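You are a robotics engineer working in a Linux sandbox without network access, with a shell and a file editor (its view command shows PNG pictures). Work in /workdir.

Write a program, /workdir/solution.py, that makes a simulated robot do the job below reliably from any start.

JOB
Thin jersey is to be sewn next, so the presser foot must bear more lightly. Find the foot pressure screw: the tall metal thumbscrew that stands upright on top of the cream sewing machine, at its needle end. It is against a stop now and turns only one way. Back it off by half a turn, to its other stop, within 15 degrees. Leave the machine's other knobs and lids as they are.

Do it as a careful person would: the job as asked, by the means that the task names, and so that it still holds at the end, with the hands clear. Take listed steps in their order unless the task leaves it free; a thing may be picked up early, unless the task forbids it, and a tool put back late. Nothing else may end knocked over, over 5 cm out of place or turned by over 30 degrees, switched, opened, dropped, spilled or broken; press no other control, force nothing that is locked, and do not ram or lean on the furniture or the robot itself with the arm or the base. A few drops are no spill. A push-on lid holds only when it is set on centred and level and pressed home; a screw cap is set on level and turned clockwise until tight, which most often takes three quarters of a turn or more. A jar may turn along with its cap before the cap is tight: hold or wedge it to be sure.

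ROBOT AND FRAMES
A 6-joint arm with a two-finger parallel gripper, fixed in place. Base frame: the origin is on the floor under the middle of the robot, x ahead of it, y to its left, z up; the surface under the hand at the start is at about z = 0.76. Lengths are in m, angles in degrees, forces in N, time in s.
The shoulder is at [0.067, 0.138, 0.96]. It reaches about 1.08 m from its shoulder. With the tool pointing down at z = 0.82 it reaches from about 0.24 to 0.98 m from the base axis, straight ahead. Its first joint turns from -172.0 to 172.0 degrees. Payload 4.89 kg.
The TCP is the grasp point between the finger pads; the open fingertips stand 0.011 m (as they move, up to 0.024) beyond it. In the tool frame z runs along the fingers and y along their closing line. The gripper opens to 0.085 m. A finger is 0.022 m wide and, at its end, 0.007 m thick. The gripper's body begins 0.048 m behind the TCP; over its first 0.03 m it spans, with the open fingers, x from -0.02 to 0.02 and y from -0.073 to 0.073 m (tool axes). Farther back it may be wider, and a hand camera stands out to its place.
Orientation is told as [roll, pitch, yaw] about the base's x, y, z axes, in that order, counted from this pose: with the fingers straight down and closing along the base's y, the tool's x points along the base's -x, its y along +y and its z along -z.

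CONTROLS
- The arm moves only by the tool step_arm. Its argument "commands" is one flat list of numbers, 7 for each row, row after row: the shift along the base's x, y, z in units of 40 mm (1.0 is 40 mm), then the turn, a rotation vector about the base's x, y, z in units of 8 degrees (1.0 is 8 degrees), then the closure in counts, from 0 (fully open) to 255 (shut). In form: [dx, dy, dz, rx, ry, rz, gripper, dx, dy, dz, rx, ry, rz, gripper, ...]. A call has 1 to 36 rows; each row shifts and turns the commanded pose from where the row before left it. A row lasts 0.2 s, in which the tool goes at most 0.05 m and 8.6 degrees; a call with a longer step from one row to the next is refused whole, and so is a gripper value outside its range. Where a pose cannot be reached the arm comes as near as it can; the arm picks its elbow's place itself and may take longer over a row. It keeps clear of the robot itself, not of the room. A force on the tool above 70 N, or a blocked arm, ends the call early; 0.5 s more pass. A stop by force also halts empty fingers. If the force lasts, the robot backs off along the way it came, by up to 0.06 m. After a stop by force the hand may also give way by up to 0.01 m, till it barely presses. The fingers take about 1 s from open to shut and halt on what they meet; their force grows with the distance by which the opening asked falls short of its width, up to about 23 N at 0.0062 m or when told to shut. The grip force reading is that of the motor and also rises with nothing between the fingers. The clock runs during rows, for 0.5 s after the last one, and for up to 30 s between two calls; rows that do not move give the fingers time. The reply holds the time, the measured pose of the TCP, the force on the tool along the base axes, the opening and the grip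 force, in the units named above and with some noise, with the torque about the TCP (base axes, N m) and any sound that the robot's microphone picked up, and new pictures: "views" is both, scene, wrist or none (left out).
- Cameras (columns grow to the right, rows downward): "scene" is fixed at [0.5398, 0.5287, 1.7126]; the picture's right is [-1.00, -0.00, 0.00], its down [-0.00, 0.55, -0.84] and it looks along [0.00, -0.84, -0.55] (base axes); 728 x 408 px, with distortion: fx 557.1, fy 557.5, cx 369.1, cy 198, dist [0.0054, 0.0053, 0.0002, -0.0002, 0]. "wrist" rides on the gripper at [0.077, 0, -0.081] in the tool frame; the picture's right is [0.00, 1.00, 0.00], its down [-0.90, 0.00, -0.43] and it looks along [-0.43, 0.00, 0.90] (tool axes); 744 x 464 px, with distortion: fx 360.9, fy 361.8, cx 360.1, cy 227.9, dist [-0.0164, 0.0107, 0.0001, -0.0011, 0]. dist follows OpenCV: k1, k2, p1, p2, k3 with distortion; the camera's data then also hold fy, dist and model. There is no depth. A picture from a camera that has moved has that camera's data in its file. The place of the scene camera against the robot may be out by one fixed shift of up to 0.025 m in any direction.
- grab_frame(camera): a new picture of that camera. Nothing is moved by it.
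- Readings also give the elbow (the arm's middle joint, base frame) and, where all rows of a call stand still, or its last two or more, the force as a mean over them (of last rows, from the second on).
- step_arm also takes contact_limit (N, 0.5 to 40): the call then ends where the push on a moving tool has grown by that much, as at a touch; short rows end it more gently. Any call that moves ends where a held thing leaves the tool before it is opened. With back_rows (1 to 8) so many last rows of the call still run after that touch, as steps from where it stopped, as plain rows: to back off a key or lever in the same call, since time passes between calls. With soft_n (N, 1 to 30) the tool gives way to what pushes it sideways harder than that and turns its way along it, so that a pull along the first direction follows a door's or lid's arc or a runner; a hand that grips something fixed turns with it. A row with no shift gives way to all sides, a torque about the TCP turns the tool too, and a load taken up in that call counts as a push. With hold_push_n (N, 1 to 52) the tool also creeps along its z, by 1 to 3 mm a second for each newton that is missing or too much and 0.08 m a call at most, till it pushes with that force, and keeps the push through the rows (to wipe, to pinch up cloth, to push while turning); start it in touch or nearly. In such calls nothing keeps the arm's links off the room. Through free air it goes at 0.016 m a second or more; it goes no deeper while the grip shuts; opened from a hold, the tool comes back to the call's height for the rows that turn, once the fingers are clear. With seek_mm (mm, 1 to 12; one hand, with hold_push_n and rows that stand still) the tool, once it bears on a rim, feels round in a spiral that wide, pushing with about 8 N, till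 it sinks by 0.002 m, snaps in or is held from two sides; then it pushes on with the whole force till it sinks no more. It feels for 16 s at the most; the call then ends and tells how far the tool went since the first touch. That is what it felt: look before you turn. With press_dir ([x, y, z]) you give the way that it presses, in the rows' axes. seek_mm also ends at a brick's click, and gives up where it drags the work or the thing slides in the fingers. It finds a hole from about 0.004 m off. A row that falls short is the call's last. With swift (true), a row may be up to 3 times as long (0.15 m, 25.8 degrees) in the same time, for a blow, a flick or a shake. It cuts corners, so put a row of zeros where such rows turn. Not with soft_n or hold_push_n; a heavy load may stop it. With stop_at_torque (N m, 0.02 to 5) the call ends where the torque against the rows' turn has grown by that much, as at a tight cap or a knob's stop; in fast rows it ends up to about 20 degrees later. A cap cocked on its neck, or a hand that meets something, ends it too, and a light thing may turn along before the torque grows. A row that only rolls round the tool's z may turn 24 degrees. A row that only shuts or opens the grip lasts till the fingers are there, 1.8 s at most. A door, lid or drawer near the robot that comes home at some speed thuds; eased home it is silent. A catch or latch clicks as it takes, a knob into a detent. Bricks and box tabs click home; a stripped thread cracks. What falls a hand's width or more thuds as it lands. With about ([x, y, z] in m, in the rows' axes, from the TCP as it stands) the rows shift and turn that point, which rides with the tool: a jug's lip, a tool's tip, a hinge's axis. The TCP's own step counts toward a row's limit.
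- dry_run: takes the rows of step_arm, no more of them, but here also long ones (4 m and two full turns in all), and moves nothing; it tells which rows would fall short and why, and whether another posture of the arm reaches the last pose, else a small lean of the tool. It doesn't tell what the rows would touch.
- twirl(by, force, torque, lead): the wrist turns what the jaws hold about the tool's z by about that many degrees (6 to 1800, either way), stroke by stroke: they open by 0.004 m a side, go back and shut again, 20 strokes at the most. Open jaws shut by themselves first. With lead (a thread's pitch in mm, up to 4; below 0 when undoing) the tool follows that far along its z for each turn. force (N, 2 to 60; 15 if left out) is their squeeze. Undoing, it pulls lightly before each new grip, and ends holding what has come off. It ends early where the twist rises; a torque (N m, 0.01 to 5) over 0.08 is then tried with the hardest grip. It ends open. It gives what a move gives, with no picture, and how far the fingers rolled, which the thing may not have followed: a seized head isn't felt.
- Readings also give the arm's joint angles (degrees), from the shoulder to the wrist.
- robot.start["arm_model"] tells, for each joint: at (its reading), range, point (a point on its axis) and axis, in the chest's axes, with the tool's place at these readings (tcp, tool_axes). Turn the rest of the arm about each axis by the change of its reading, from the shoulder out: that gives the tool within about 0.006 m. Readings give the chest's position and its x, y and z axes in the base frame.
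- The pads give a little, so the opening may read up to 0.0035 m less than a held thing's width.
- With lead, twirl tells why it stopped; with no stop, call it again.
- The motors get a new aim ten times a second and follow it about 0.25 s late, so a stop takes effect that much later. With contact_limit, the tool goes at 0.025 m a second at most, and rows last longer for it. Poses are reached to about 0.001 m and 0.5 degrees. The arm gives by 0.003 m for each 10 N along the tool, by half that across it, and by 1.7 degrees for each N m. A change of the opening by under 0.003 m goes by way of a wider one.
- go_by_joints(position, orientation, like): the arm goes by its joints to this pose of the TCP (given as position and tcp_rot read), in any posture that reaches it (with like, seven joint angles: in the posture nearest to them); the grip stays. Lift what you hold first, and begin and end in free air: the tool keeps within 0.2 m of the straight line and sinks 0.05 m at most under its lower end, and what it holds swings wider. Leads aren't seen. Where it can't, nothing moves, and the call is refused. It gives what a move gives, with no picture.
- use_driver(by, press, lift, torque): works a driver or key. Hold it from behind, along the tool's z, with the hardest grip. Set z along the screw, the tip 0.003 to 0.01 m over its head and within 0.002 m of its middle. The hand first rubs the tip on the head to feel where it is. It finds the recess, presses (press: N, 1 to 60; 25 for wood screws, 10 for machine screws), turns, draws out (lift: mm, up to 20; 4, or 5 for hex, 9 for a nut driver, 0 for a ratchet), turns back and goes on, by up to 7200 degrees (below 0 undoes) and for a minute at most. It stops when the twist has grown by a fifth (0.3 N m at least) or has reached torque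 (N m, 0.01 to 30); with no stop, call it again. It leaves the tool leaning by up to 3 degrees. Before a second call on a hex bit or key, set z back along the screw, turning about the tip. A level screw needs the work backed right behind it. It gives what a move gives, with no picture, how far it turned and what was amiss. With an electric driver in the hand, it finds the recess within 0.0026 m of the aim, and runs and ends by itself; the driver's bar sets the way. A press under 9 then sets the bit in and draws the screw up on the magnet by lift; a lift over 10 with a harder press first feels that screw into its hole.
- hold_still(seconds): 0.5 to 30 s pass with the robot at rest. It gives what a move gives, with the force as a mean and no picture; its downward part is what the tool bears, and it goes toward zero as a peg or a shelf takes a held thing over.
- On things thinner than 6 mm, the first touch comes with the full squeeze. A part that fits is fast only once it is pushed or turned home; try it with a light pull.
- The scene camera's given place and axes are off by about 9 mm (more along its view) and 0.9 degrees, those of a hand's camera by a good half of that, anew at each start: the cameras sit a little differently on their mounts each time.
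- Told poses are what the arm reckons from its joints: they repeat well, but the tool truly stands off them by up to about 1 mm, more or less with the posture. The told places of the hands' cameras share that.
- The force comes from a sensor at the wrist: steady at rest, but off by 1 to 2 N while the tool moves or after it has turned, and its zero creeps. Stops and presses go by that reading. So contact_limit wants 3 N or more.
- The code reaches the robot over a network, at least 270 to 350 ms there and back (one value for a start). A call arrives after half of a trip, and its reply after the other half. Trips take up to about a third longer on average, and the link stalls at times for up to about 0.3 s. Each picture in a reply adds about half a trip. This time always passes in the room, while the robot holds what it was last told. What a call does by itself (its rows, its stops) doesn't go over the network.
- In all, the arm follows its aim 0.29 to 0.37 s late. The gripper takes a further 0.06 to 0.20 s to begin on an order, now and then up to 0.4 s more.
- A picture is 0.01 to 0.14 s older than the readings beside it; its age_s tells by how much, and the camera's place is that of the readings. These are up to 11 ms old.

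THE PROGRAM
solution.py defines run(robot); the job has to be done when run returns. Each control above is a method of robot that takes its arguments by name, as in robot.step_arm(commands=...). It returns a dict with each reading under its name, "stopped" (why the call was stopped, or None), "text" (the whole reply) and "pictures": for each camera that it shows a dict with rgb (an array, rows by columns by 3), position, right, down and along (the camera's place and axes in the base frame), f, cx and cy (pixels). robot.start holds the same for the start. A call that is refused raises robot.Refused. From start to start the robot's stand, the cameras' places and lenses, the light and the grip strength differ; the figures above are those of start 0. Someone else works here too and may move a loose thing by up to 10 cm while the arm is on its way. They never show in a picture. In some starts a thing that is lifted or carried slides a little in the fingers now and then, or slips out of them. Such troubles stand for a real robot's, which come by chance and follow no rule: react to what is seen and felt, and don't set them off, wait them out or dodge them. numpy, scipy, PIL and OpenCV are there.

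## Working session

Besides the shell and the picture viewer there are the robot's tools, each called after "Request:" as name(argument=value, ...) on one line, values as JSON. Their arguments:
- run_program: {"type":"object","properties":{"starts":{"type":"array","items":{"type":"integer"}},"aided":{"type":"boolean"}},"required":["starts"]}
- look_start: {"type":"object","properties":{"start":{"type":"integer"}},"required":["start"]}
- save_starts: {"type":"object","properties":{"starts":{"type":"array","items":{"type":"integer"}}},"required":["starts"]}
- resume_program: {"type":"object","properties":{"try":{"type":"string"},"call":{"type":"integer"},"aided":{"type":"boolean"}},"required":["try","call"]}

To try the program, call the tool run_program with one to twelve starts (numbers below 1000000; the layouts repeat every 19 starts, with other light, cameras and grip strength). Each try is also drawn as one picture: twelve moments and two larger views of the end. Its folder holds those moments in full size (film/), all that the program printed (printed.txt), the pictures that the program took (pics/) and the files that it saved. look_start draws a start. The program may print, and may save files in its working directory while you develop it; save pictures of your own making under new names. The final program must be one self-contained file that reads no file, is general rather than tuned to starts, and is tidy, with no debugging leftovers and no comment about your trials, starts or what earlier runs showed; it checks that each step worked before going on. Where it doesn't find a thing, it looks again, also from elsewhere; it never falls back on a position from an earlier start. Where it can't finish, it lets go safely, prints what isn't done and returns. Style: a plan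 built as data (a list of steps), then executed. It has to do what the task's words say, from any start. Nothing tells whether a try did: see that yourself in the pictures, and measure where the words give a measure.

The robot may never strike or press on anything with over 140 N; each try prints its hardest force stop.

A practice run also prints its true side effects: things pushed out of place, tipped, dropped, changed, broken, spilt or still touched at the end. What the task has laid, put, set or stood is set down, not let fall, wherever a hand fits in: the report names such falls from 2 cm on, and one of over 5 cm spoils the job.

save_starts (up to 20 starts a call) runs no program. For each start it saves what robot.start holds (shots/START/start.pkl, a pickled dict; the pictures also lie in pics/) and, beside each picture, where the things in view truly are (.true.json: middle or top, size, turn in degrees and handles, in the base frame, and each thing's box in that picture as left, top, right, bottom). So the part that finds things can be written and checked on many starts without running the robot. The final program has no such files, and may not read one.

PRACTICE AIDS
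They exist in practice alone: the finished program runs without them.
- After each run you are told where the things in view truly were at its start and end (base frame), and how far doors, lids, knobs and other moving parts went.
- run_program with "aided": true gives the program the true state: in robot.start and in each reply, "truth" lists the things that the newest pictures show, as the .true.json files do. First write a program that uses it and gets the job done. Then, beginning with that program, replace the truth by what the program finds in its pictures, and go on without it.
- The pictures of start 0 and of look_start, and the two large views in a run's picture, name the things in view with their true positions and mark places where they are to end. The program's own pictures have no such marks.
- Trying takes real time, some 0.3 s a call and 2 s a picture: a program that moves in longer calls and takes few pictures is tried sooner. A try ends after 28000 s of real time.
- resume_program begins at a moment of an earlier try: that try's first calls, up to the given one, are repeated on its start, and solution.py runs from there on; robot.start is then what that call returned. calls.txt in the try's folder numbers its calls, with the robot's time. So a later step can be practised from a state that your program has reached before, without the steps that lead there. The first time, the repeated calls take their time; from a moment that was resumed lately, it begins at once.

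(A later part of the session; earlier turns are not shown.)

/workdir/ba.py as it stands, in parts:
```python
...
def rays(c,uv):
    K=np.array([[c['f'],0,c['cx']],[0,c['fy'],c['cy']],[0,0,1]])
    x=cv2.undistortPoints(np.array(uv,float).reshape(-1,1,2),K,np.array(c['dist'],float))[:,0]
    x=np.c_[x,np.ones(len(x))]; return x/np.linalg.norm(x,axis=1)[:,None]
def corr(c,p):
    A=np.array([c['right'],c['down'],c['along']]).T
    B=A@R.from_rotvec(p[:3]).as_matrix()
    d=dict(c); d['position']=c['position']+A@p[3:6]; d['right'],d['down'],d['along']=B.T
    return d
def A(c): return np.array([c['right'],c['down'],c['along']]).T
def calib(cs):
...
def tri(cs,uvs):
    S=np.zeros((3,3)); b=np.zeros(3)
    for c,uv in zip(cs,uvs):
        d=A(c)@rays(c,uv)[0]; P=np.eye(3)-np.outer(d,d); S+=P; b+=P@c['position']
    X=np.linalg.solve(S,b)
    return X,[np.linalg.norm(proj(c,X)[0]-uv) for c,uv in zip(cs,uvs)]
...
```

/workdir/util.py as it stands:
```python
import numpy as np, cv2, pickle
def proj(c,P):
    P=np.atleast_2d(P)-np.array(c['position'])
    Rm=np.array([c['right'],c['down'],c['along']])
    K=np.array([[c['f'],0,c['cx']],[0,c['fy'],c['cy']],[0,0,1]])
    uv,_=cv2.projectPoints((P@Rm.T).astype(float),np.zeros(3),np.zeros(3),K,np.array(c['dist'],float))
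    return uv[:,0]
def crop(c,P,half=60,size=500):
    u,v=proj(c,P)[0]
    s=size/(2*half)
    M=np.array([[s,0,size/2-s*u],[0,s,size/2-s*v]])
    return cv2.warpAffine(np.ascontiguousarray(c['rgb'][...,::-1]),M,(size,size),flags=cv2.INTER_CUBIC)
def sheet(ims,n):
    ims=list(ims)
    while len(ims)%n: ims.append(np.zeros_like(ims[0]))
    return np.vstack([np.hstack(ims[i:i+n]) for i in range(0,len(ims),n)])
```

View /workdir/view/a.jpg

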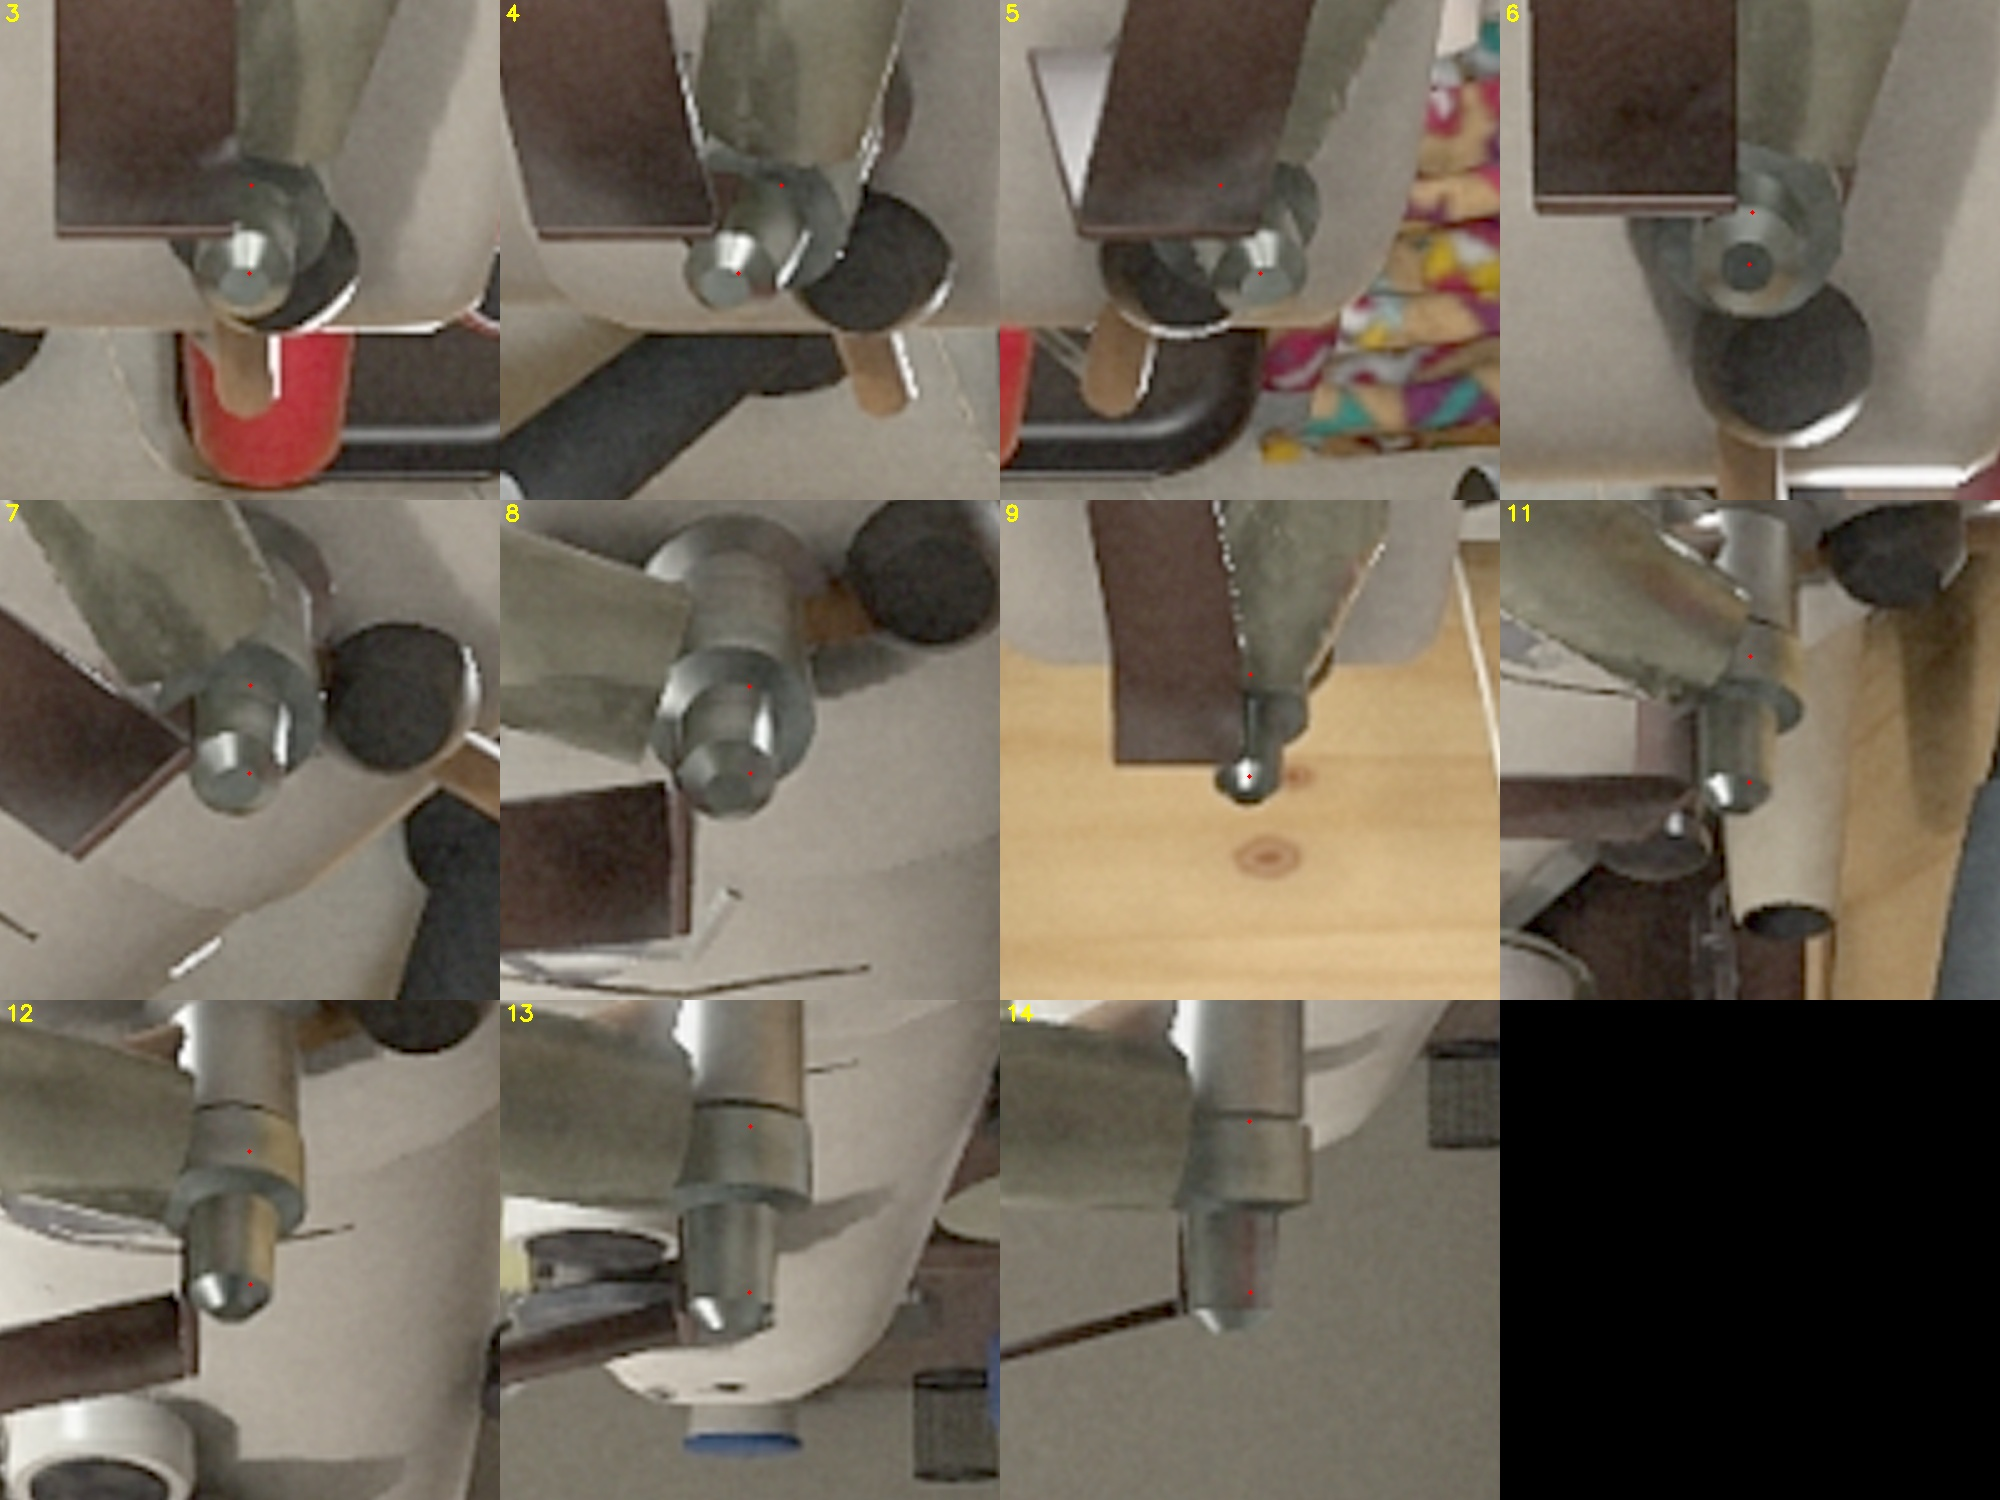

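```bash
cd /workdir; cat > m.py <<'E'
from ba import *
cs=pickle.load(open('cal0.pkl','rb'))
order=[3,4,5,6,7,8,9,11,12,13,14]
k=np.array([0.752,-0.149,1.078])
def T(name,pts):
    C=[];U=[]
    for x,y in pts:
        i=order[(y//500)*4+x//500]; c=cs[i]
        C.append(c);U.append(proj(c,k)[0]+(np.array([x%500,y%500])-250)/5)
    X,e=tri(C,U); print(name,X,(X-[0.752,-0.149,1.082])*1000,np.round(e,1))
T('top',[(243,286),(731,285),(1255,286),(1746,266),(234,784),(724,786),(1249,800),(222,1312),(723,1329),(1227,1331)])
T('guard near corner',[(237,232),(715,232),(1735,200),(186,747),(672,783),(184,1293),(1183,1308)])
T('guard far corner',[(56,232),(540,232),(1081,232),(1535,200),(74,855),(677,935),(186,1375),(1115,763)])
T('collar top',[(256,711),(733,719),(236,1210),(743,1203),(1243,1205),(1774,218)])
T('black',[(388,700),(927,582),(1772,362),(878,262)])
E
python m.py
```

```text
top [ 0.7503 -0.1491  1.0857] [-1.6552 -0.1135  3.6895] [1.7 2.  3.6 2.1 0.2 2.5 1.5 2.5 1.9 1.1]
guard near corner [ 0.7462 -0.1498  1.0835] [-5.8158 -0.7626  1.4926] [2.2 2.2 1.7 1.6 2.3 2.2 1. ]
guard far corner [ 0.7463 -0.1644  1.0841] [ -5.698  -15.4025   2.0536] [1.5 1.4 1.4 0.9 0.3 1.8 2.4 0.6]
collar top [ 0.7509 -0.1475  1.074 ] [-1.0712  1.4541 -7.97  ] [0.6 1.5 0.7 1.  1.  1.5]
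black [ 0.7704 -0.1465  1.0477] [ 18.4293   2.4976 -34.3201] [0.9 1.2 2.5 2.9]
```

```bash
cd /workdir; cat > ba2.py <<'E'
from ba import *
import sys
def tracks(cs,p0):
    sift=cv2.SIFT_create(contrastThreshold=0.02,enable_precise_upscale=True)
    F=[sift.detectAndCompute(cv2.cvtColor(c['rgb'],cv2.COLOR_RGB2GRAY),None) for c in cs]
    U=[np.array([k.pt for k in f[0]]) for f in F]
    C=[corr(c,p0) for c in cs]
    D=[rays(c,u) for c,u in zip(cs,U)]
    par={}
    def find(x):
        while par.setdefault(x,x)!=x: x=par[x]
        return x
    for i in range(len(cs)):
        for j in range(i):
            t=C[j]['position']-C[i]['position']
            if np.linalg.norm(t)<0.01: continue
            m=np.array([(a.queryIdx,a.trainIdx) for a,b in cv2.BFMatcher().knnMatch(F[i][1],F[j][1],k=2) if a.distance<0.7*b.distance])
            if len(m)<8: continue
            a=D[i][m[:,0]]@A(C[i]).T; b=D[j][m[:,1]]@A(C[j]).T
            na=np.cross(t,a); nb=np.cross(t,b)
            e=360*np.sum(na*b,1)/np.sqrt((na**2).sum(1)+(nb**2).sum(1))
            ok=(abs(e)<2)&(np.linalg.norm(U[i][m[:,0]]-U[j][m[:,1]],axis=1)>3)
            for x,y in m[ok]: par[find((i,x))]=find((j,y))
    G={}
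    for x in list(par): G.setdefault(find(x),[]).append(x)
    G=[g for g in G.values() if len(g)>=3 and len({i for i,_ in g})==len(g)]
    ti=np.array([n for n,g in enumerate(G) for _ in g]); vi=np.array([i for g in G for i,_ in g]); d=np.array([D[i][x] for g in G for i,x in g])
    return ti,vi,d
def resid(C,ti,vi,d,ret=False):
    As=np.array([A(c) for c in C]); O=np.array([c['position'] for c in C])[vi]
    w=np.einsum('nij,nj->ni',As[vi],d); w/=np.linalg.norm(w,axis=1)[:,None]
    P=np.eye(3)-w[:,:,None]*w[:,None,:]
    S=np.zeros((ti.max()+1,3,3)); b=np.zeros((ti.max()+1,3)); np.add.at(S,ti,P); np.add.at(b,ti,np.einsum('nij,nj->ni',P,O))
    X=np.linalg.solve(S+1e-9*np.eye(3),b[...,None])[...,0]
    q=np.einsum('nji,nj->ni',As[vi],X[ti]-O)
    e=360*(q[:,:2]/q[:,2:]-d[:,:2]/d[:,2:])
    return (e,X) if ret else e.ravel()
if __name__=='__main__':
    o=pickle.load(open('runs/002_start0/explore.pkl','rb'))[:9]+pickle.load(open('runs/003_start0/explore.pkl','rb'))[:6]
    cs=[s['pictures']['wrist'] for s in o]
    p=calib(cs)
    ti,vi,d=tracks(cs,p)
    print(np.bincount(vi))
    def sc(p): return d*[1+p[6],1+p[6],1]
    for usef in (0,1):
        r=least_squares(lambda p:resid([corr(c,p) for c in cs],ti,vi,sc(p) if usef else d),np.r_[p[:6],0],loss='cauchy',f_scale=0.5,x_scale=[.01]*3+[.003]*4); p=r.x
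        print(np.degrees(p[:3]),p[3:]*1000,np.median(abs(r.fun)))
        e=r.fun.reshape(-1,2)
        print([np.round(np.median(e[vi==i],0),2) for i in range(len(cs))])
        if not usef: pickle.dump([corr(c,p) for c in cs],open('cal0b.pkl','wb'))
E
python ba2.py
sed -i 's/^order=/cb=pickle.load(open("cal0b.pkl","rb"))\norder=/; s/C.append(c)/C.append(cb[i])/' m.py; python m.py
```

```text
[0.0451 0.1715 0.079 ] [1.17   0.2859 1.6561] 0.1684117489928864 11755
[368 544 635 671 624 527 538 315  49 312 128  31  27  20  17]
[0.0327 0.175  0.0604] [1.1991 0.1411 1.9477 0.    ] 0.1571176173081823
[array([-0.  ,  0.04]), array([ 0.03, -0.07]), array([ 0.01, -0.03]), array([0.11, 0.04]), array([-0.05, -0.05]), array([0.03, 0.11]), array([-0.16,  0.04]), array([-0.02,  0.02]), array([-0.01,  0.07]), array([0.02, 0.02]), array([ 0.14, -0.01]), array([-0.04, -0.04]), array([ 0.  , -0.04]), array([-0.2 ,  0.11]), array([-0.21, -0.26])]
[0.0428 0.1528 0.0645] [1.3214 0.1693 2.7249 2.1471] 0.15599842863429025
[array([-0.01,  0.02]), array([ 0.03, -0.05]), array([-0.  , -0.02]), array([0.11, 0.03]), array([-0.04, -0.06]), array([0.02, 0.1 ]), array([-0.16,  0.04]), array([-0.03,  0.02]), array([-0.01,  0.08]), array([0.02, 0.03]), array([ 0.13, -0.02]), array([-0.04, -0.03]), array([-0.04, -0.03]), array([-0.15,  0.12]), array([-0.21, -0.25])]
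top [ 0.7504 -0.1491  1.0855] [-1.6493 -0.0698  3.5239] [1.6 2.  3.6 2.  0.2 2.5 1.5 2.4 1.8 1. ]
guard near corner [ 0.7462 -0.1497  1.0833] [-5.8048 -0.7126  1.3295] [2.1 2.1 1.7 1.5 2.2 2.1 0.9]
guard far corner [ 0.7463 -0.1644  1.0839] [ -5.6864 -15.3528   1.8617] [1.4 1.4 1.4 0.9 0.3 1.8 2.2 0.6]
collar top [ 0.751  -0.1475  1.0739] [-1.0498  1.5078 -8.0853] [0.6 1.4 0.7 1.  1.  1.5]
black [ 0.7704 -0.1465  1.0474] [ 18.445    2.5329 -34.5538] [0.9 1.2 2.5 3. ]
```

```bash
cd /workdir; cat > v.py <<'E'
from ba import *
cs=pickle.load(open('cal0b.pkl','rb'))
ims=[]
for i in [3,4,5,6,7,8,9,11,12,13,14]:
    c=cs[i]; k=np.array([0.752,-0.149,1.080])
    im=crop(c,k,25,450); im=(255*(im/255.)**0.6).astype(np.uint8)
    a=np.linspace(0,2*np.pi,17)[:-1]
    pts=[[0.7504,-0.1491,1.0855],[0.7462,-0.1497,1.0833]]+[[0.7504+0.004*np.cos(t),-0.1491+0.004*np.sin(t),1.083] for t in a]
    for P in pts:
        q=(proj(c,P)[0]-proj(c,k)[0])*9+225
        cv2.circle(im,tuple(q.astype(int)),2,(0,0,255),-1)
    cv2.putText(im,str(i),(5,20),0,0.7,(0,255,255),2)
    ims.append(im)
cv2.imwrite('view/a.jpg',sheet(ims,4))
E
python v.py
```

```text
(no output)
```

View /workdir/view/a.jpg

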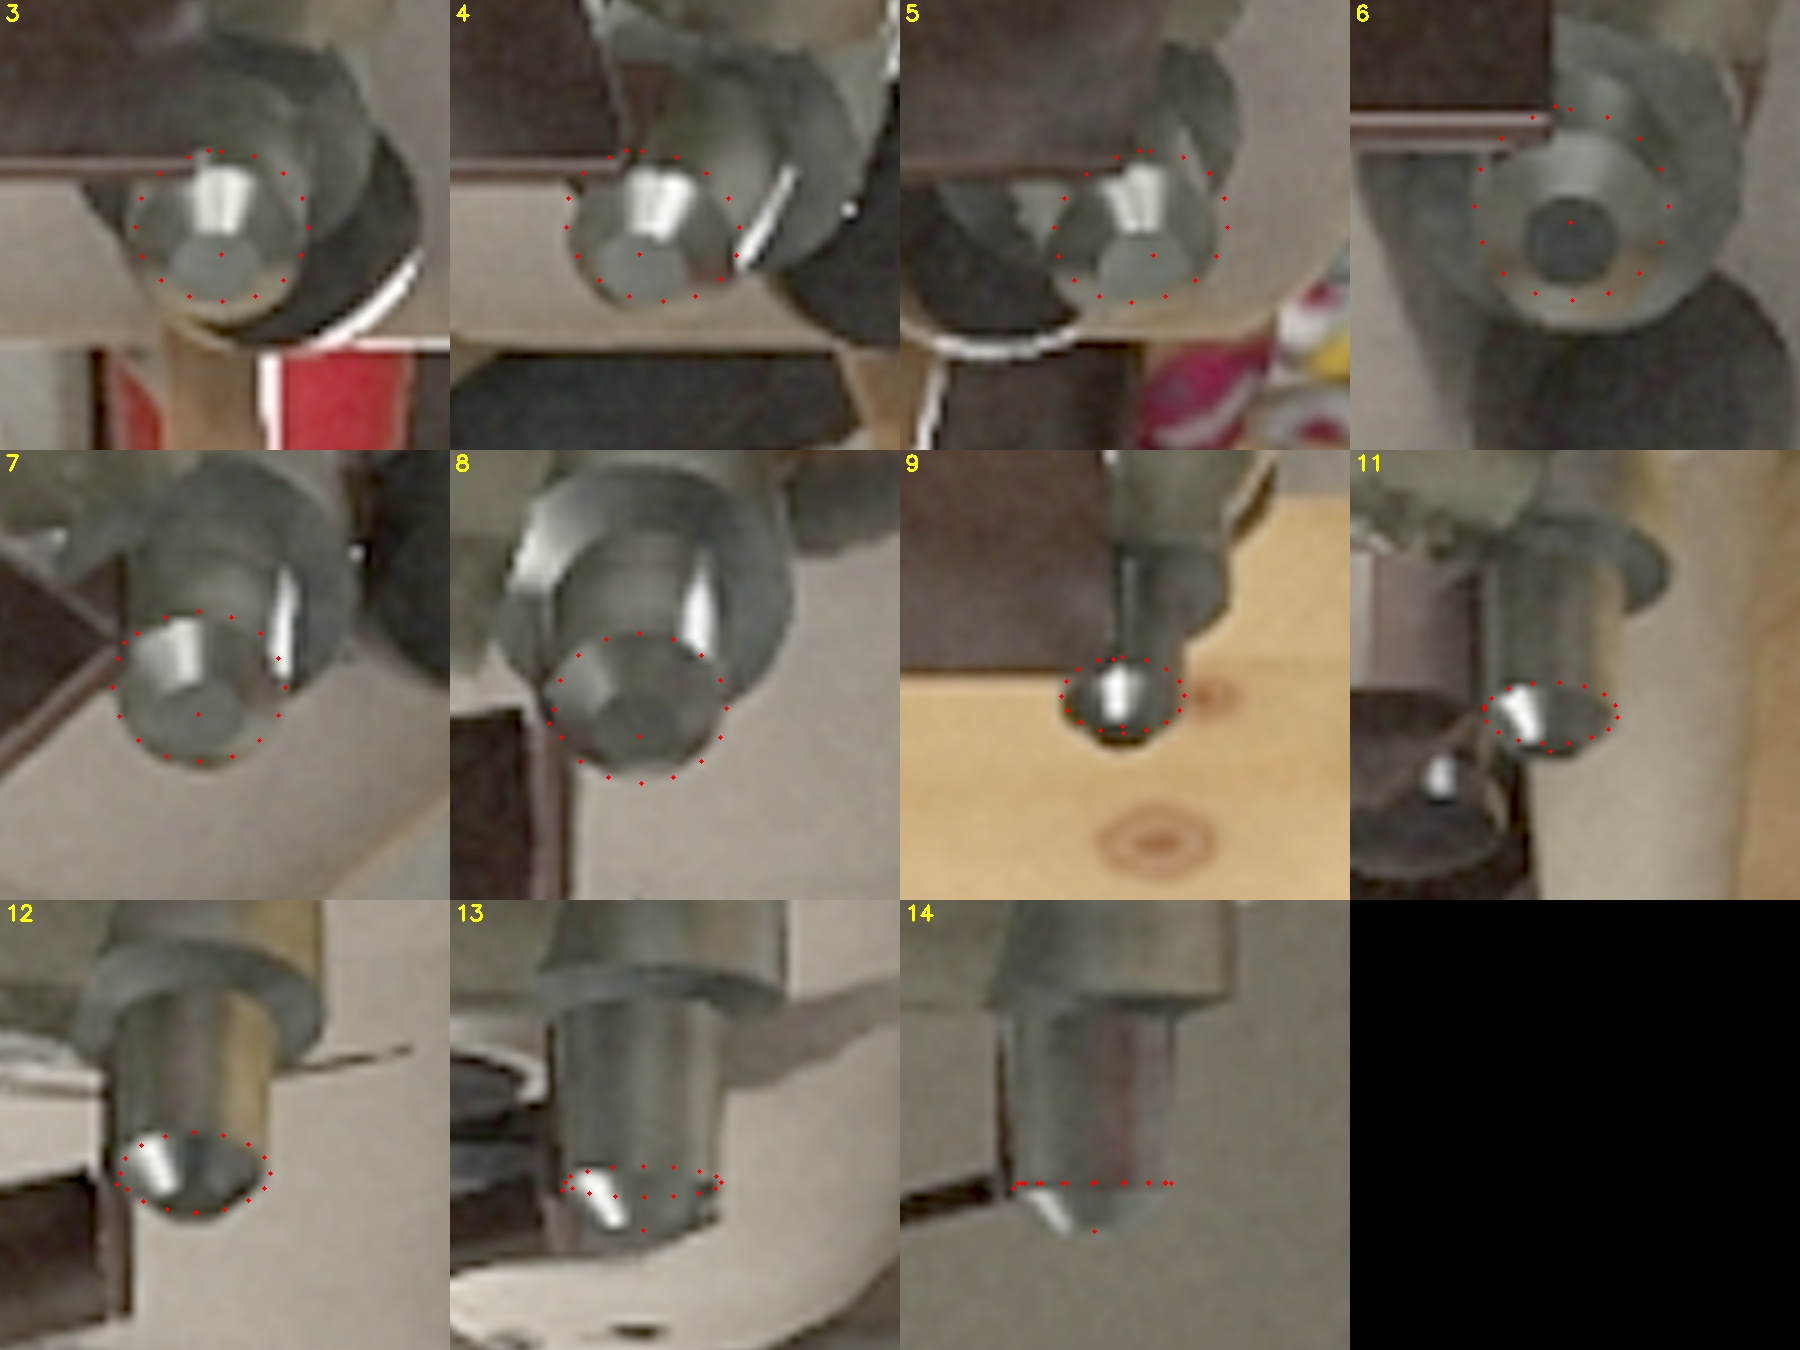

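```bash
cd /workdir; cat > solution.py <<'E'
import numpy as np, pickle
from scipy.spatial.transform import Rotation as R
def go(robot,st,pos,rot,grip=0,views='none',step=0.03,**kw):
    p0=np.array(st['position']); r0=R.from_euler('xyz',st['tcp_rot'],degrees=True)
    dv=(rot*r0.inv()).as_rotvec(degrees=True)
    dp=np.array(pos)-p0
    n=int(max(1,np.ceil(np.linalg.norm(dp)/step),np.ceil(np.linalg.norm(dv)/7)))
    rows=[*(dp/n/0.04),*(dv/n/8),grip]*n+[0,0,0,0,0,0,grip]*2
    return robot.step_arm(commands=[float(x) for x in rows],views=views,**kw)
def run(robot):
    st=robot.start
    k=np.array([t for t in st['truth'] if t['name']=='foot pressure knob'][0]['centre'])
    I=R.identity(); out=[]
    st=go(robot,st,k+(-0.05,0,0.15),I,255)
    for dx,dy,low in [(0.008,0,0.0),(0.0165,0,-0.008),(0.008,0.012,-0.008),(-0.02,-0.01,0.004),(-0.005,-0.015,0.0),(0.008,-0.015,-0.008),(-0.005,0.015,-0.008)]:
        st=go(robot,st,k+(dx,dy,0.024+0.025),I,255)
        st=go(robot,st,k+(dx,dy,0.024+low),I,255,step=0.001,contact_limit=3,views='wrist')
        print(dx,dy,np.round(np.array(st['position'])-k-(0,0,0.024),4),st['stopped'],st['contact_force'],st['wrist_torque'],st['finger_gap'])
        out.append(st)
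        st=go(robot,st,k+(dx,dy,0.024+0.025),I,255)
    pickle.dump(out,open('explore.pkl','wb'))
E
```

```text
(no output)
```

Request:
run_program(starts=[0], aided=true)

```text
start 0: the program ran to its end; ended at 63 s after 22 calls; force stops 0; side effects: none; picture: runs/004_start0/film.png
truly, at the start (base frame, m): foot pressure knob middle [0.752, -0.149, 1.074], turned to 0.0 degrees (shut 0.0, open 180.0)
truly, at the end (base frame, m): foot pressure knob middle [0.752, -0.149, 1.074], turned to 0.0 degrees (shut 0.0, open 180.0); oil filler lid middle [0.736, -0.285, 1.058], turned to -0.0 degrees (shut 0.0, open 110.0); presser foot lever middle [0.812, -0.13, 0.904], turned to -0.0 degrees (shut 0.0, open 70.0); thread cone middle [0.998, -0.106, 1.124], turned -27.0 degrees; thread cone middle [1.0, -0.147, 1.124], turned 20.0 degrees; thread cone middle [0.994, -0.047, 1.124], turned -74.0 degrees; thread cone middle [1.003, -0.193, 1.124], turned 67.0 degrees; presser foot middle [0.747, -0.151, 0.854], slid to -0.0 (shut 0.0, open 0.008); slim thread cone middle [0.989, -0.012, 1.124], turned -121.0 degrees; slim thread cone middle [1.001, -0.234, 1.124], turned 114.0 degrees; lamp lead middle [0.976, -0.105, 0.949]; thread cone middle [0.992, 0.025, 1.124], turned -168.0 degrees; left needle tension knob middle [0.658, -0.403, 1.031], turned to 90.0 degrees (shut 0.0, open 180.0); thread cone middle [1.01, -0.276, 1.124], turned 161.0 degrees; slim thread cone middle [0.985, 0.062, 1.124], turned 145.0 degrees; mini thread cone middle [1.003, -0.309, 1.105], turned -152.0 degrees
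truly, parts that move: foot pressure knob turns from 0 (shut) to 180 (open) degrees: 0 at the start, 0 to 0 on the way, 0 at the end; oil filler lid turns from 0 (shut) to 110 (open) degrees: -0 at the start, -0 to -0 on the way, -0 at the end; left needle tension knob turns from 0 (shut) to 180 (open) degrees: 90 at the start, 90 to 90 on the way, 90 at the end; presser foot lever turns from 0 (shut) to 70 (open) degrees: -0 at the start, -0 to -0 on the way, -0 at the end; middle needle tension knob turns from 0 (shut) to 180 (open) degrees: 90 at the start, 90 to 90 on the way, 90 at the end; presser foot slides from 0 (shut) to 8 (open) mm: -0 at the start, -0 to -0 on the way, -0 at the end
0.008 0 [0.0079 0.0007 0.0116] stopped in row 17: the force on the tool changed by as much as was asked; the commanded pose now lies on the row's line, as far along as the tool got [-0.3, 0.0, 0.4] [-0.01, -0.08, 0.01] 0.0
0.0165 0 [ 0.0168 -0.0002  0.0001] stopped in row 28: the force on the tool changed by as much as was asked; the commanded pose now lies on the row's line, as far along as the tool got [0.6, 0.0, 1.2] [-0.02, 0.02, 0.02] 0.0
0.008 0.012 [0.0086 0.0122 0.005 ] stopped in row 22: the force on the tool changed by as much as was asked; the commanded pose now lies on the row's line, as far along as the tool got [0.4, 0.9, 1.5] [-0.07, 0.02, -0.01] 0.0
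-0.02 -0.01 [-0.019  -0.0098  0.0167] stopped in row 12: the force on the tool changed by as much as was asked; the commanded pose now lies on the row's line, as far along as the tool got [0.1, 0.0, 0.5] [-0.04, -0.01, 0.01] 0.0
-0.005 -0.015 [-0.0057 -0.0148  0.0132] stopped in row 14: the force on the tool changed by as much as was asked; the commanded pose now lies on the row's line, as far along as the tool got [1.2, 0.3, 1.2] [-0.02, 0.18, 0.0] 0.0
0.008 -0.015 [ 0.0081 -0.0154  0.0013] stopped in row 27: the force on the tool changed by as much as was asked; the commanded pose now lies on the row's line, as far along as the tool got [1.1, -0.6, 0.4] [0.01, 0.15, 0.02] 0.0
-0.005 0.015 [-0.0054  0.0146  0.0038] stopped in row 24: the force on the tool changed by as much as was asked; the commanded pose now lies on the row's line, as far along as the tool got [-1.1, 1.0, 0.1] [-0.04, -0.15, 0.0] 0.0
```

```bash
cd /workdir; python - <<'E'
s=open('solution.py').read()
s=s[:s.index('def run')]
open('head.py','w').write(s)
s+='''
def run(robot):
    st=robot.start
    k=np.array([t for t in st['truth'] if t['name']=='foot pressure knob'][0]['centre'])
    I=R.identity()
    st=go(robot,st,k+(-0.05,0,0.15),I,255)
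    for g in (200,210,215,220,225,230):
        st=go(robot,st,k+(-0.05,0,0.15),I,g); print(g,st['finger_gap'])
    def probe(tag,dx,dy,yaw,g=255):
        nonlocal st
        r=R.from_euler('z',yaw,degrees=True)
        st=go(robot,st,k+(dx/1e3,dy/1e3,0.024+0.021),r,g)
        p=np.array(st['position'])
        st=robot.step_arm(commands=[0,0,-0.001/0.04,0,0,0,g]*24,contact_limit=3.5)
        print(tag,np.round(1e3*(np.array(st['position'])-k-(0,0,0.024)),1),bool(st['stopped']),st['contact_force'])
        st=go(robot,st,p,r,g)
    for e in (1,2,3,3.5,4,4.5,5,6,7,8): probe(f'+x {e}',11+e,0,0)
    for e in (3,4,5,6,7,8): probe(f'-y {e}',11,-7-e,0)
    for e in (3,4,5,6,7,8,9): probe(f'+y {e}',11,7+e,0)
    for cy in (-1,1,3,6,10): probe(f'lamp {cy}',-19,7+cy,0)
    for cx in (-3,-4,-5,-6,-7): probe(f'guard {cx}',11+cx,-16,0)
    for yaw in (-30,-15,0,15,30,45,60,75,90):
        probe(f'cspace {yaw}',8*np.cos(np.radians(yaw)),8*np.sin(np.radians(yaw)),yaw,215)
'''
open('solution.py','w').write(s)
E
```

```text
(no output)
```

Request:
run_program(starts=[0], aided=true)

```text
start 0: the program ran to its end; ended at 356 s after 133 calls; force stops 0; side effects: none; picture: runs/005_start0/film.png
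truly, at the start (base frame, m): foot pressure knob middle [0.752, -0.149, 1.074], turned to 0.0 degrees (shut 0.0, open 180.0)
truly, at the end (base frame, m): foot pressure knob middle [0.752, -0.149, 1.074], turned to 0.0 degrees (shut 0.0, open 180.0); oil filler lid middle [0.736, -0.285, 1.058], turned to -0.0 degrees (shut 0.0, open 110.0); presser foot lever middle [0.812, -0.13, 0.904], turned to -0.0 degrees (shut 0.0, open 70.0); thread cone middle [1.0, -0.147, 1.124], turned 20.0 degrees; thread cone middle [0.998, -0.106, 1.124], turned -27.0 degrees; thread cone middle [1.003, -0.193, 1.124], turned 67.0 degrees; thread cone middle [0.994, -0.047, 1.124], turned -74.0 degrees; presser foot middle [0.747, -0.151, 0.854], slid to -0.0 (shut 0.0, open 0.008); slim thread cone middle [1.001, -0.234, 1.124], turned 114.0 degrees; slim thread cone middle [0.989, -0.012, 1.124], turned -121.0 degrees; lamp lead middle [0.976, -0.105, 0.949]; thread cone middle [1.01, -0.276, 1.124], turned 161.0 degrees; left needle tension knob middle [0.658, -0.403, 1.031], turned to 90.0 degrees (shut 0.0, open 180.0); thread cone middle [0.992, 0.025, 1.124], turned -168.0 degrees; mini thread cone middle [1.003, -0.309, 1.105], turned -152.0 degrees; slim thread cone middle [0.985, 0.062, 1.124], turned 145.0 degrees
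truly, parts that move: foot pressure knob turns from 0 (shut) to 180 (open) degrees: 0 at the start, 0 to 0 on the way, 0 at the end; oil filler lid turns from 0 (shut) to 110 (open) degrees: -0 at the start, -0 to -0 on the way, -0 at the end; left needle tension knob turns from 0 (shut) to 180 (open) degrees: 90 at the start, 90 to 90 on the way, 90 at the end; presser foot lever turns from 0 (shut) to 70 (open) degrees: -0 at the start, -0 to -0 on the way, -0 at the end; middle needle tension knob turns from 0 (shut) to 180 (open) degrees: 90 at the start, 90 to 90 on the way, 90 at the end; presser foot slides from 0 (shut) to 8 (open) mm: -0 at the start, -0 to -0 on the way, -0 at the end
200 0.0179
210 0.0147
215 0.0136
220 0.0115
225 0.0104
230 0.0088
+x 1 [11.1 -0.6 11.7] True [0.7, 0.3, 0.6]
+x 2 [13.4  0.4 11.2] True [0.9, -0.4, 0.1]
+x 3 [14.  -0.2 10.7] True [1.3, 0.6, 0.5]
+x 3.5 [14.3 -0.4 10.2] True [-1.0, -0.3, 0.2]
+x 4 [15.7 -0.2  0.6] True [0.5, 0.0, 1.2]
+x 4.5 [15.7  0.4  0.5] True [0.1, -0.4, -0.1]
+x 5 [15.9 -0.6  0.4] True [-0.2, -0.2, 0.8]
+x 6 [17.3  0.2 -0.1] True [0.8, -0.7, 0.8]
+x 7 [18.4 -0.1 -0.5] False [0.6, 0.7, 3.2]
+x 8 [18.4  0.4 -2.8] False [1.0, 1.2, 0.7]
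-y 3 [ 11.6 -10.5   1.4] True [0.1, 0.7, 0.3]
-y 4 [ 11.4 -11.1  -0.3] True [-0.6, -0.1, 1.9]
-y 5 [ 11.6 -12.2  -0.8] True [1.2, 0.4, 1.4]
-y 6 [ 11.4 -13.1  -1.9] False [-0.7, 0.8, 2.7]
-y 7 [ 11.1 -14.2  -2.3] False [-0.7, -0.6, 0.2]
-y 8 [ 11.6 -14.7  -2.8] False [-0.6, -1.6, 0.9]
+y 3 [10.5 10.4  3.9] True [0.8, -0.7, -0.6]
+y 4 [10.9 10.8  3.3] True [0.0, 0.0, 1.5]
+y 5 [11.3 11.6 -0.5] True [-0.2, 0.6, 1.1]
+y 6 [11.2 12.7 -1.1] True [-0.5, 0.3, 1.4]
+y 7 [10.9 13.8 -3.1] False [1.3, 0.6, 0.1]
+y 8 [11.5 15.8 -2.3] False [-0.4, -0.7, -0.3]
+y 9 [10.9 15.9 -2.7] False [0.5, -0.1, 0.2]
lamp -1 [-18.6   5.8   9.8] True [0.5, -0.7, 1.4]
lamp 1 [-18.6   8.1   9.5] True [-0.6, -0.3, 0.7]
lamp 3 [-18.8  10.4   9.4] True [0.7, -0.7, 0.8]
lamp 6 [-19.2  13.1  -0.7] True [-0.5, 0.3, 0.7]
lamp 10 [-19.1  16.6  -2.5] False [-0.2, 0.8, -0.1]
guard -3 [  8.3 -16.5  -2.2] False [-0.6, -1.3, 0.0]
guard -4 [  7.  -15.4  10.1] True [-0.1, -0.5, 1.7]
guard -5 [  5.8 -16.2  10.3] True [0.3, 0.2, 0.4]
guard -6 [  5.  -16.1  10.3] True [-0.3, 0.0, 1.5]
guard -7 [  4.1 -15.3  10.7] True [0.8, 0.3, 0.7]
cspace -30 [ 7.2 -4.2 11.5] True [0.6, -0.2, 2.1]
cspace -15 [ 7.3 -2.2 11.1] True [-0.2, 0.7, 1.4]
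cspace 0 [ 8.1  0.2 -0.7] True [0.2, -0.2, 0.9]
cspace 15 [ 7.6  2.1 -1. ] True [-0.2, -1.2, 0.5]
cspace 30 [ 7.6  4.5 -1.1] True [0.1, 0.9, 0.7]
cspace 45 [5.9 5.2 0.4] True [0.9, 0.8, 2.0]
cspace 60 [4.7 7.1 0.9] True [0.0, 0.7, 1.2]
cspace 75 [ 2.5  7.5 11.6] True [-0.9, -0.5, 1.3]
cspace 90 [-0.2  8.  12.5] True [0.2, 0.1, 1.5]
```

```bash
cd /workdir; cat > head.py <<'E'
import numpy as np, pickle
from scipy.spatial.transform import Rotation as R
np.set_printoptions(precision=3,suppress=True,linewidth=200)
class Arm:
    def __init__(s,robot):
        s.r=robot; s.st=robot.start; s.p=np.array(s.st['position']); s.rot=R.from_euler('xyz',s.st['tcp_rot'],degrees=True)
    def path(s,poses,views='none',**kw):
        rows=[]
        for p,r,g in poses:
            rows+=[*((p-s.p)/0.04),*((r*s.rot.inv()).as_rotvec(degrees=True)/8),g]; s.p=np.array(p); s.rot=r
        s.st=s.r.step_arm(commands=[float(x) for x in rows],views=views,**kw)
        return s.st
    def go(s,pos,rot,g=0,step=0.03,still=2,**kw):
        dv=(rot*s.rot.inv()).as_rotvec(); dp=np.array(pos)-s.p
        n=int(max(1,np.ceil(np.linalg.norm(dp)/step),np.ceil(np.degrees(np.linalg.norm(dv))/7)))
        P=[(s.p+dp*i/n,R.from_rotvec(dv*i/n)*s.rot,g) for i in range(1,n+1)]
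        return s.path(P+P[-1:]*still,**kw)
def Z(a): return R.from_euler('z',a,degrees=True)
def knob(st): return [t for t in st['truth'] if t['name']=='foot pressure knob'][0]
E
cat head.py > solution.py; cat >> solution.py <<'E'
def run(robot):
    a=Arm(robot); k=np.array(knob(a.st)['centre'])
    def pose(yaw,g,z=0.003): return (k+Z(yaw).apply([0.008,0,0.024+z]),Z(yaw),g)
    def log(tag):
        st=a.st; F=np.array(st.get('mean force',st['contact_force'])); T=np.array(st['wrist_torque'])
        tz=T[2]+np.cross(np.array(st['position'])-k,F)[2]
        print(tag,1e3*(np.array(st['position'])-a.p),st['tcp_rot'],F,T,'tz %.3f'%tz,st['finger_gap'],st['grasp_force'],'now',knob(st)['now'],st['stopped'] or '')
    a.go(*pose(50,215,0.15)); log('hi')
    a.go(*pose(50,215,0.02),views='wrist'); log('above')
    for i in range(3): a.go(*pose(50,215,0.02)); log('still')
    a.go(*pose(50,215),step=0.002,contact_limit=5,views='wrist'); log('down')
    for s in range(7):
        a.path([pose(50,255)]*4); log('shut')
        for y0 in (50,40,30):
            P=[pose(y0-5,255),pose(y0-10,255)]
            a.path(P+P[-1:]*3,views='wrist' if y0==30 else 'none'); log(f'turn')
        a.path([pose(20,215)]*3); log('open')
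        a.path([pose(y,215) for y in (25,30,35,40,45,50,50,50)]); log('back')
    a.go(*pose(50,215,0.06),views='wrist'); log('up')
E
```

```text
(no output)
```

Request:
run_program(starts=[0], aided=true)

```text
start 0: the program ran to its end; ended at 104 s after 49 calls; force stops 0; side effects: none; picture: runs/006_start0/film.png
truly, at the start (base frame, m): foot pressure knob middle [0.752, -0.149, 1.074], turned to 0.0 degrees (shut 0.0, open 180.0)
truly, at the end (base frame, m): foot pressure knob middle [0.752, -0.149, 1.074], turned to 180.0 degrees (shut 0.0, open 180.0); oil filler lid middle [0.736, -0.285, 1.058], turned to -0.0 degrees (shut 0.0, open 110.0); thread cone middle [1.0, -0.147, 1.124], turned 20.0 degrees; thread cone middle [0.998, -0.106, 1.124], turned -27.0 degrees; thread cone middle [1.003, -0.193, 1.124], turned 67.0 degrees; thread cone middle [0.994, -0.047, 1.124], turned -74.0 degrees; presser foot lever middle [0.812, -0.13, 0.904], turned to -0.0 degrees (shut 0.0, open 70.0); slim thread cone middle [1.001, -0.234, 1.124], turned 114.0 degrees; slim thread cone middle [0.989, -0.012, 1.124], turned -121.0 degrees; thread cone middle [1.01, -0.276, 1.124], turned 161.0 degrees; thread cone middle [0.992, 0.025, 1.124], turned -168.0 degrees; mini thread cone middle [1.003, -0.309, 1.105], turned -152.0 degrees; presser foot middle [0.747, -0.151, 0.853], slid to -0.0 (shut 0.0, open 0.008); lamp lead middle [0.976, -0.105, 0.949]; left needle tension knob middle [0.658, -0.403, 1.031], turned to 90.0 degrees (shut 0.0, open 180.0); slim thread cone middle [0.985, 0.062, 1.124], turned 145.0 degrees
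truly, parts that move: foot pressure knob turns from 0 (shut) to 180 (open) degrees: 0 at the start, 0 to 180 on the way, 180 at the end; oil filler lid turns from 0 (shut) to 110 (open) degrees: -0 at the start, -0 to -0 on the way, -0 at the end; presser foot lever turns from 0 (shut) to 70 (open) degrees: -0 at the start, -0 to -0 on the way, -0 at the end; presser foot slides from 0 (shut) to 8 (open) mm: -0 at the start, -0 to -0 on the way, -0 at the end; left needle tension knob turns from 0 (shut) to 180 (open) degrees: 90 at the start, 90 to 90 on the way, 90 at the end
w 119.5 
open [-0.018 -0.036 -1.1  ] [0.0, -0.1, 19.9] [-0.41  1.35 -0.32] [-0.12 -0.13 -0.02] tz -0.009 0.0136 0.1 now 119.5 
back [-0.142 -0.028 -0.8  ] [0.0, -0.1, 50.0] [-0.05 -0.03 -0.47] [0.02 0.04 0.01] tz 0.010 0.0136 0.0 now 119.5 
shut [ 0.058 -0.228 -0.8  ] [0.0, -0.1, 50.0] [ 1.03 -0.67 -0.36] [-0.01  0.02  0.01] tz 0.000 0.0083 22.9 now 119.5 
turn [-0.128 -0.142 -1.   ] [0.0, -0.1, 39.9] [ 1.02 -0.9  -0.47] [-0.05  0.01  0.01] tz -0.001 0.0083 22.3 now 129.5 
turn [-0.128 -0.2   -0.9  ] [0.0, -0.1, 30.1] [ 0.2   0.23 -0.63] [-0.13 -0.15 -0.01] tz -0.009 0.0083 22.4 now 139.3 
turn [-0.218 -0.136 -0.7  ] [-0.1, -0.1, 20.0] [ 0.09  0.63 -0.67] [-0.1  -0.11 -0.02] tz -0.016 0.0083 22.8 now 149.5 
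open [-0.218 -0.136 -0.7  ] [-0.1, -0.1, 20.0] [-0.2   1.02 -0.49] [-0.14 -0.03 -0.02] tz -0.012 0.0131 0.0 now 149.4 
back [-0.642  0.272 -0.9  ] [0.0, -0.1, 49.7] [ 0.31 -0.8  -0.22] [ 0.13 -0.02 -0.02] tz -0.026 0.0131 0.1 now 149.4 
shut [-0.142 -0.228 -1.   ] [-0.1, -0.1, 49.8] [ 1.48 -1.62 -0.65] [-0.01 -0.09  0.  ] tz -0.017 0.0088 22.7 now 149.4 
turn [-0.328 -0.242 -1.   ] [-0.1, -0.1, 39.9] [ 1.03 -1.88 -0.63] [ 0.03 -0.09  0.  ] tz -0.016 0.0088 22.5 now 159.3 
turn [-0.028 -0.1   -0.9  ] [-0.2, -0.1, 29.9] [ 0.96  0.04 -0.39] [-0.03 -0.01  0.  ] tz -0.003 0.0088 23.1 now 169.2 
turn [-0.118 -0.036 -1.1  ] [-0.2, -0.1, 20.1] [ 0.47  0.25 -0.53] [-0.07 -0.06 -0.01] tz -0.009 0.0088 22.9 now 179.1 
open [-0.118 -0.036 -1.1  ] [-0.2, -0.1, 20.1] [-0.56  0.35 -0.63] [-0.06 -0.09 -0.04] tz -0.036 0.0131 0.1 now 179.1 
back [ 0.158 -0.228 -1.1  ] [-0.2, -0.1, 49.9] [ 0.    0.   -0.56] [-0.06  0.   -0.02] tz -0.020 0.0131 0.1 now 179.1 
shut [ 0.058 -0.128 -1.1  ] [-0.2, -0.1, 49.9] [-0.28 -0.08 -0.41] [ 0.05  0.   -0.04] tz -0.039 0.0083 22.4 now 179.1 
turn [-0.328 -0.042 -0.8  ] [-0.3, -0.2, 40.2] [-0.05 -0.19 -0.73] [ 0.02 -0.07  0.05] tz 0.049 0.0083 22.9 now 180.0 
turn [-0.028 -0.1   -0.9  ] [-0.2, -0.1, 29.9] [-0.52  0.24 -0.47] [-0.08 -0.05  0.01] tz 0.014 0.0083 23.4 now 180.0 
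turn [-0.118 -0.036 -0.7  ] [-0.2, -0.2, 20.3] [-0.49  1.03 -0.63] [-0.05 -0.17  0.04] tz 0.049 0.0083 22.7 now 180.0 
open [-0.118 -0.036 -0.7  ] [-0.2, -0.2, 19.8] [-0.67  0.57 -0.57] [-0.01 -0.05 -0.02] tz -0.014 0.0131 0.0 now 180.0 
back [ 0.158 -0.128 -0.7  ] [-0.2, -0.2, 49.8] [ 0.16 -0.29 -0.1 ] [ 0.04  0.04 -0.02] tz -0.022 0.0131 0.1 now 180.0 
up [ 0.158 -0.028 -0.4  ] [-0.2, -0.2, 49.8] [-0.16 -0.01 -0.47] [0.02 0.05 0.  ] tz 0.001 0.0131 0.1 now 180.0
```

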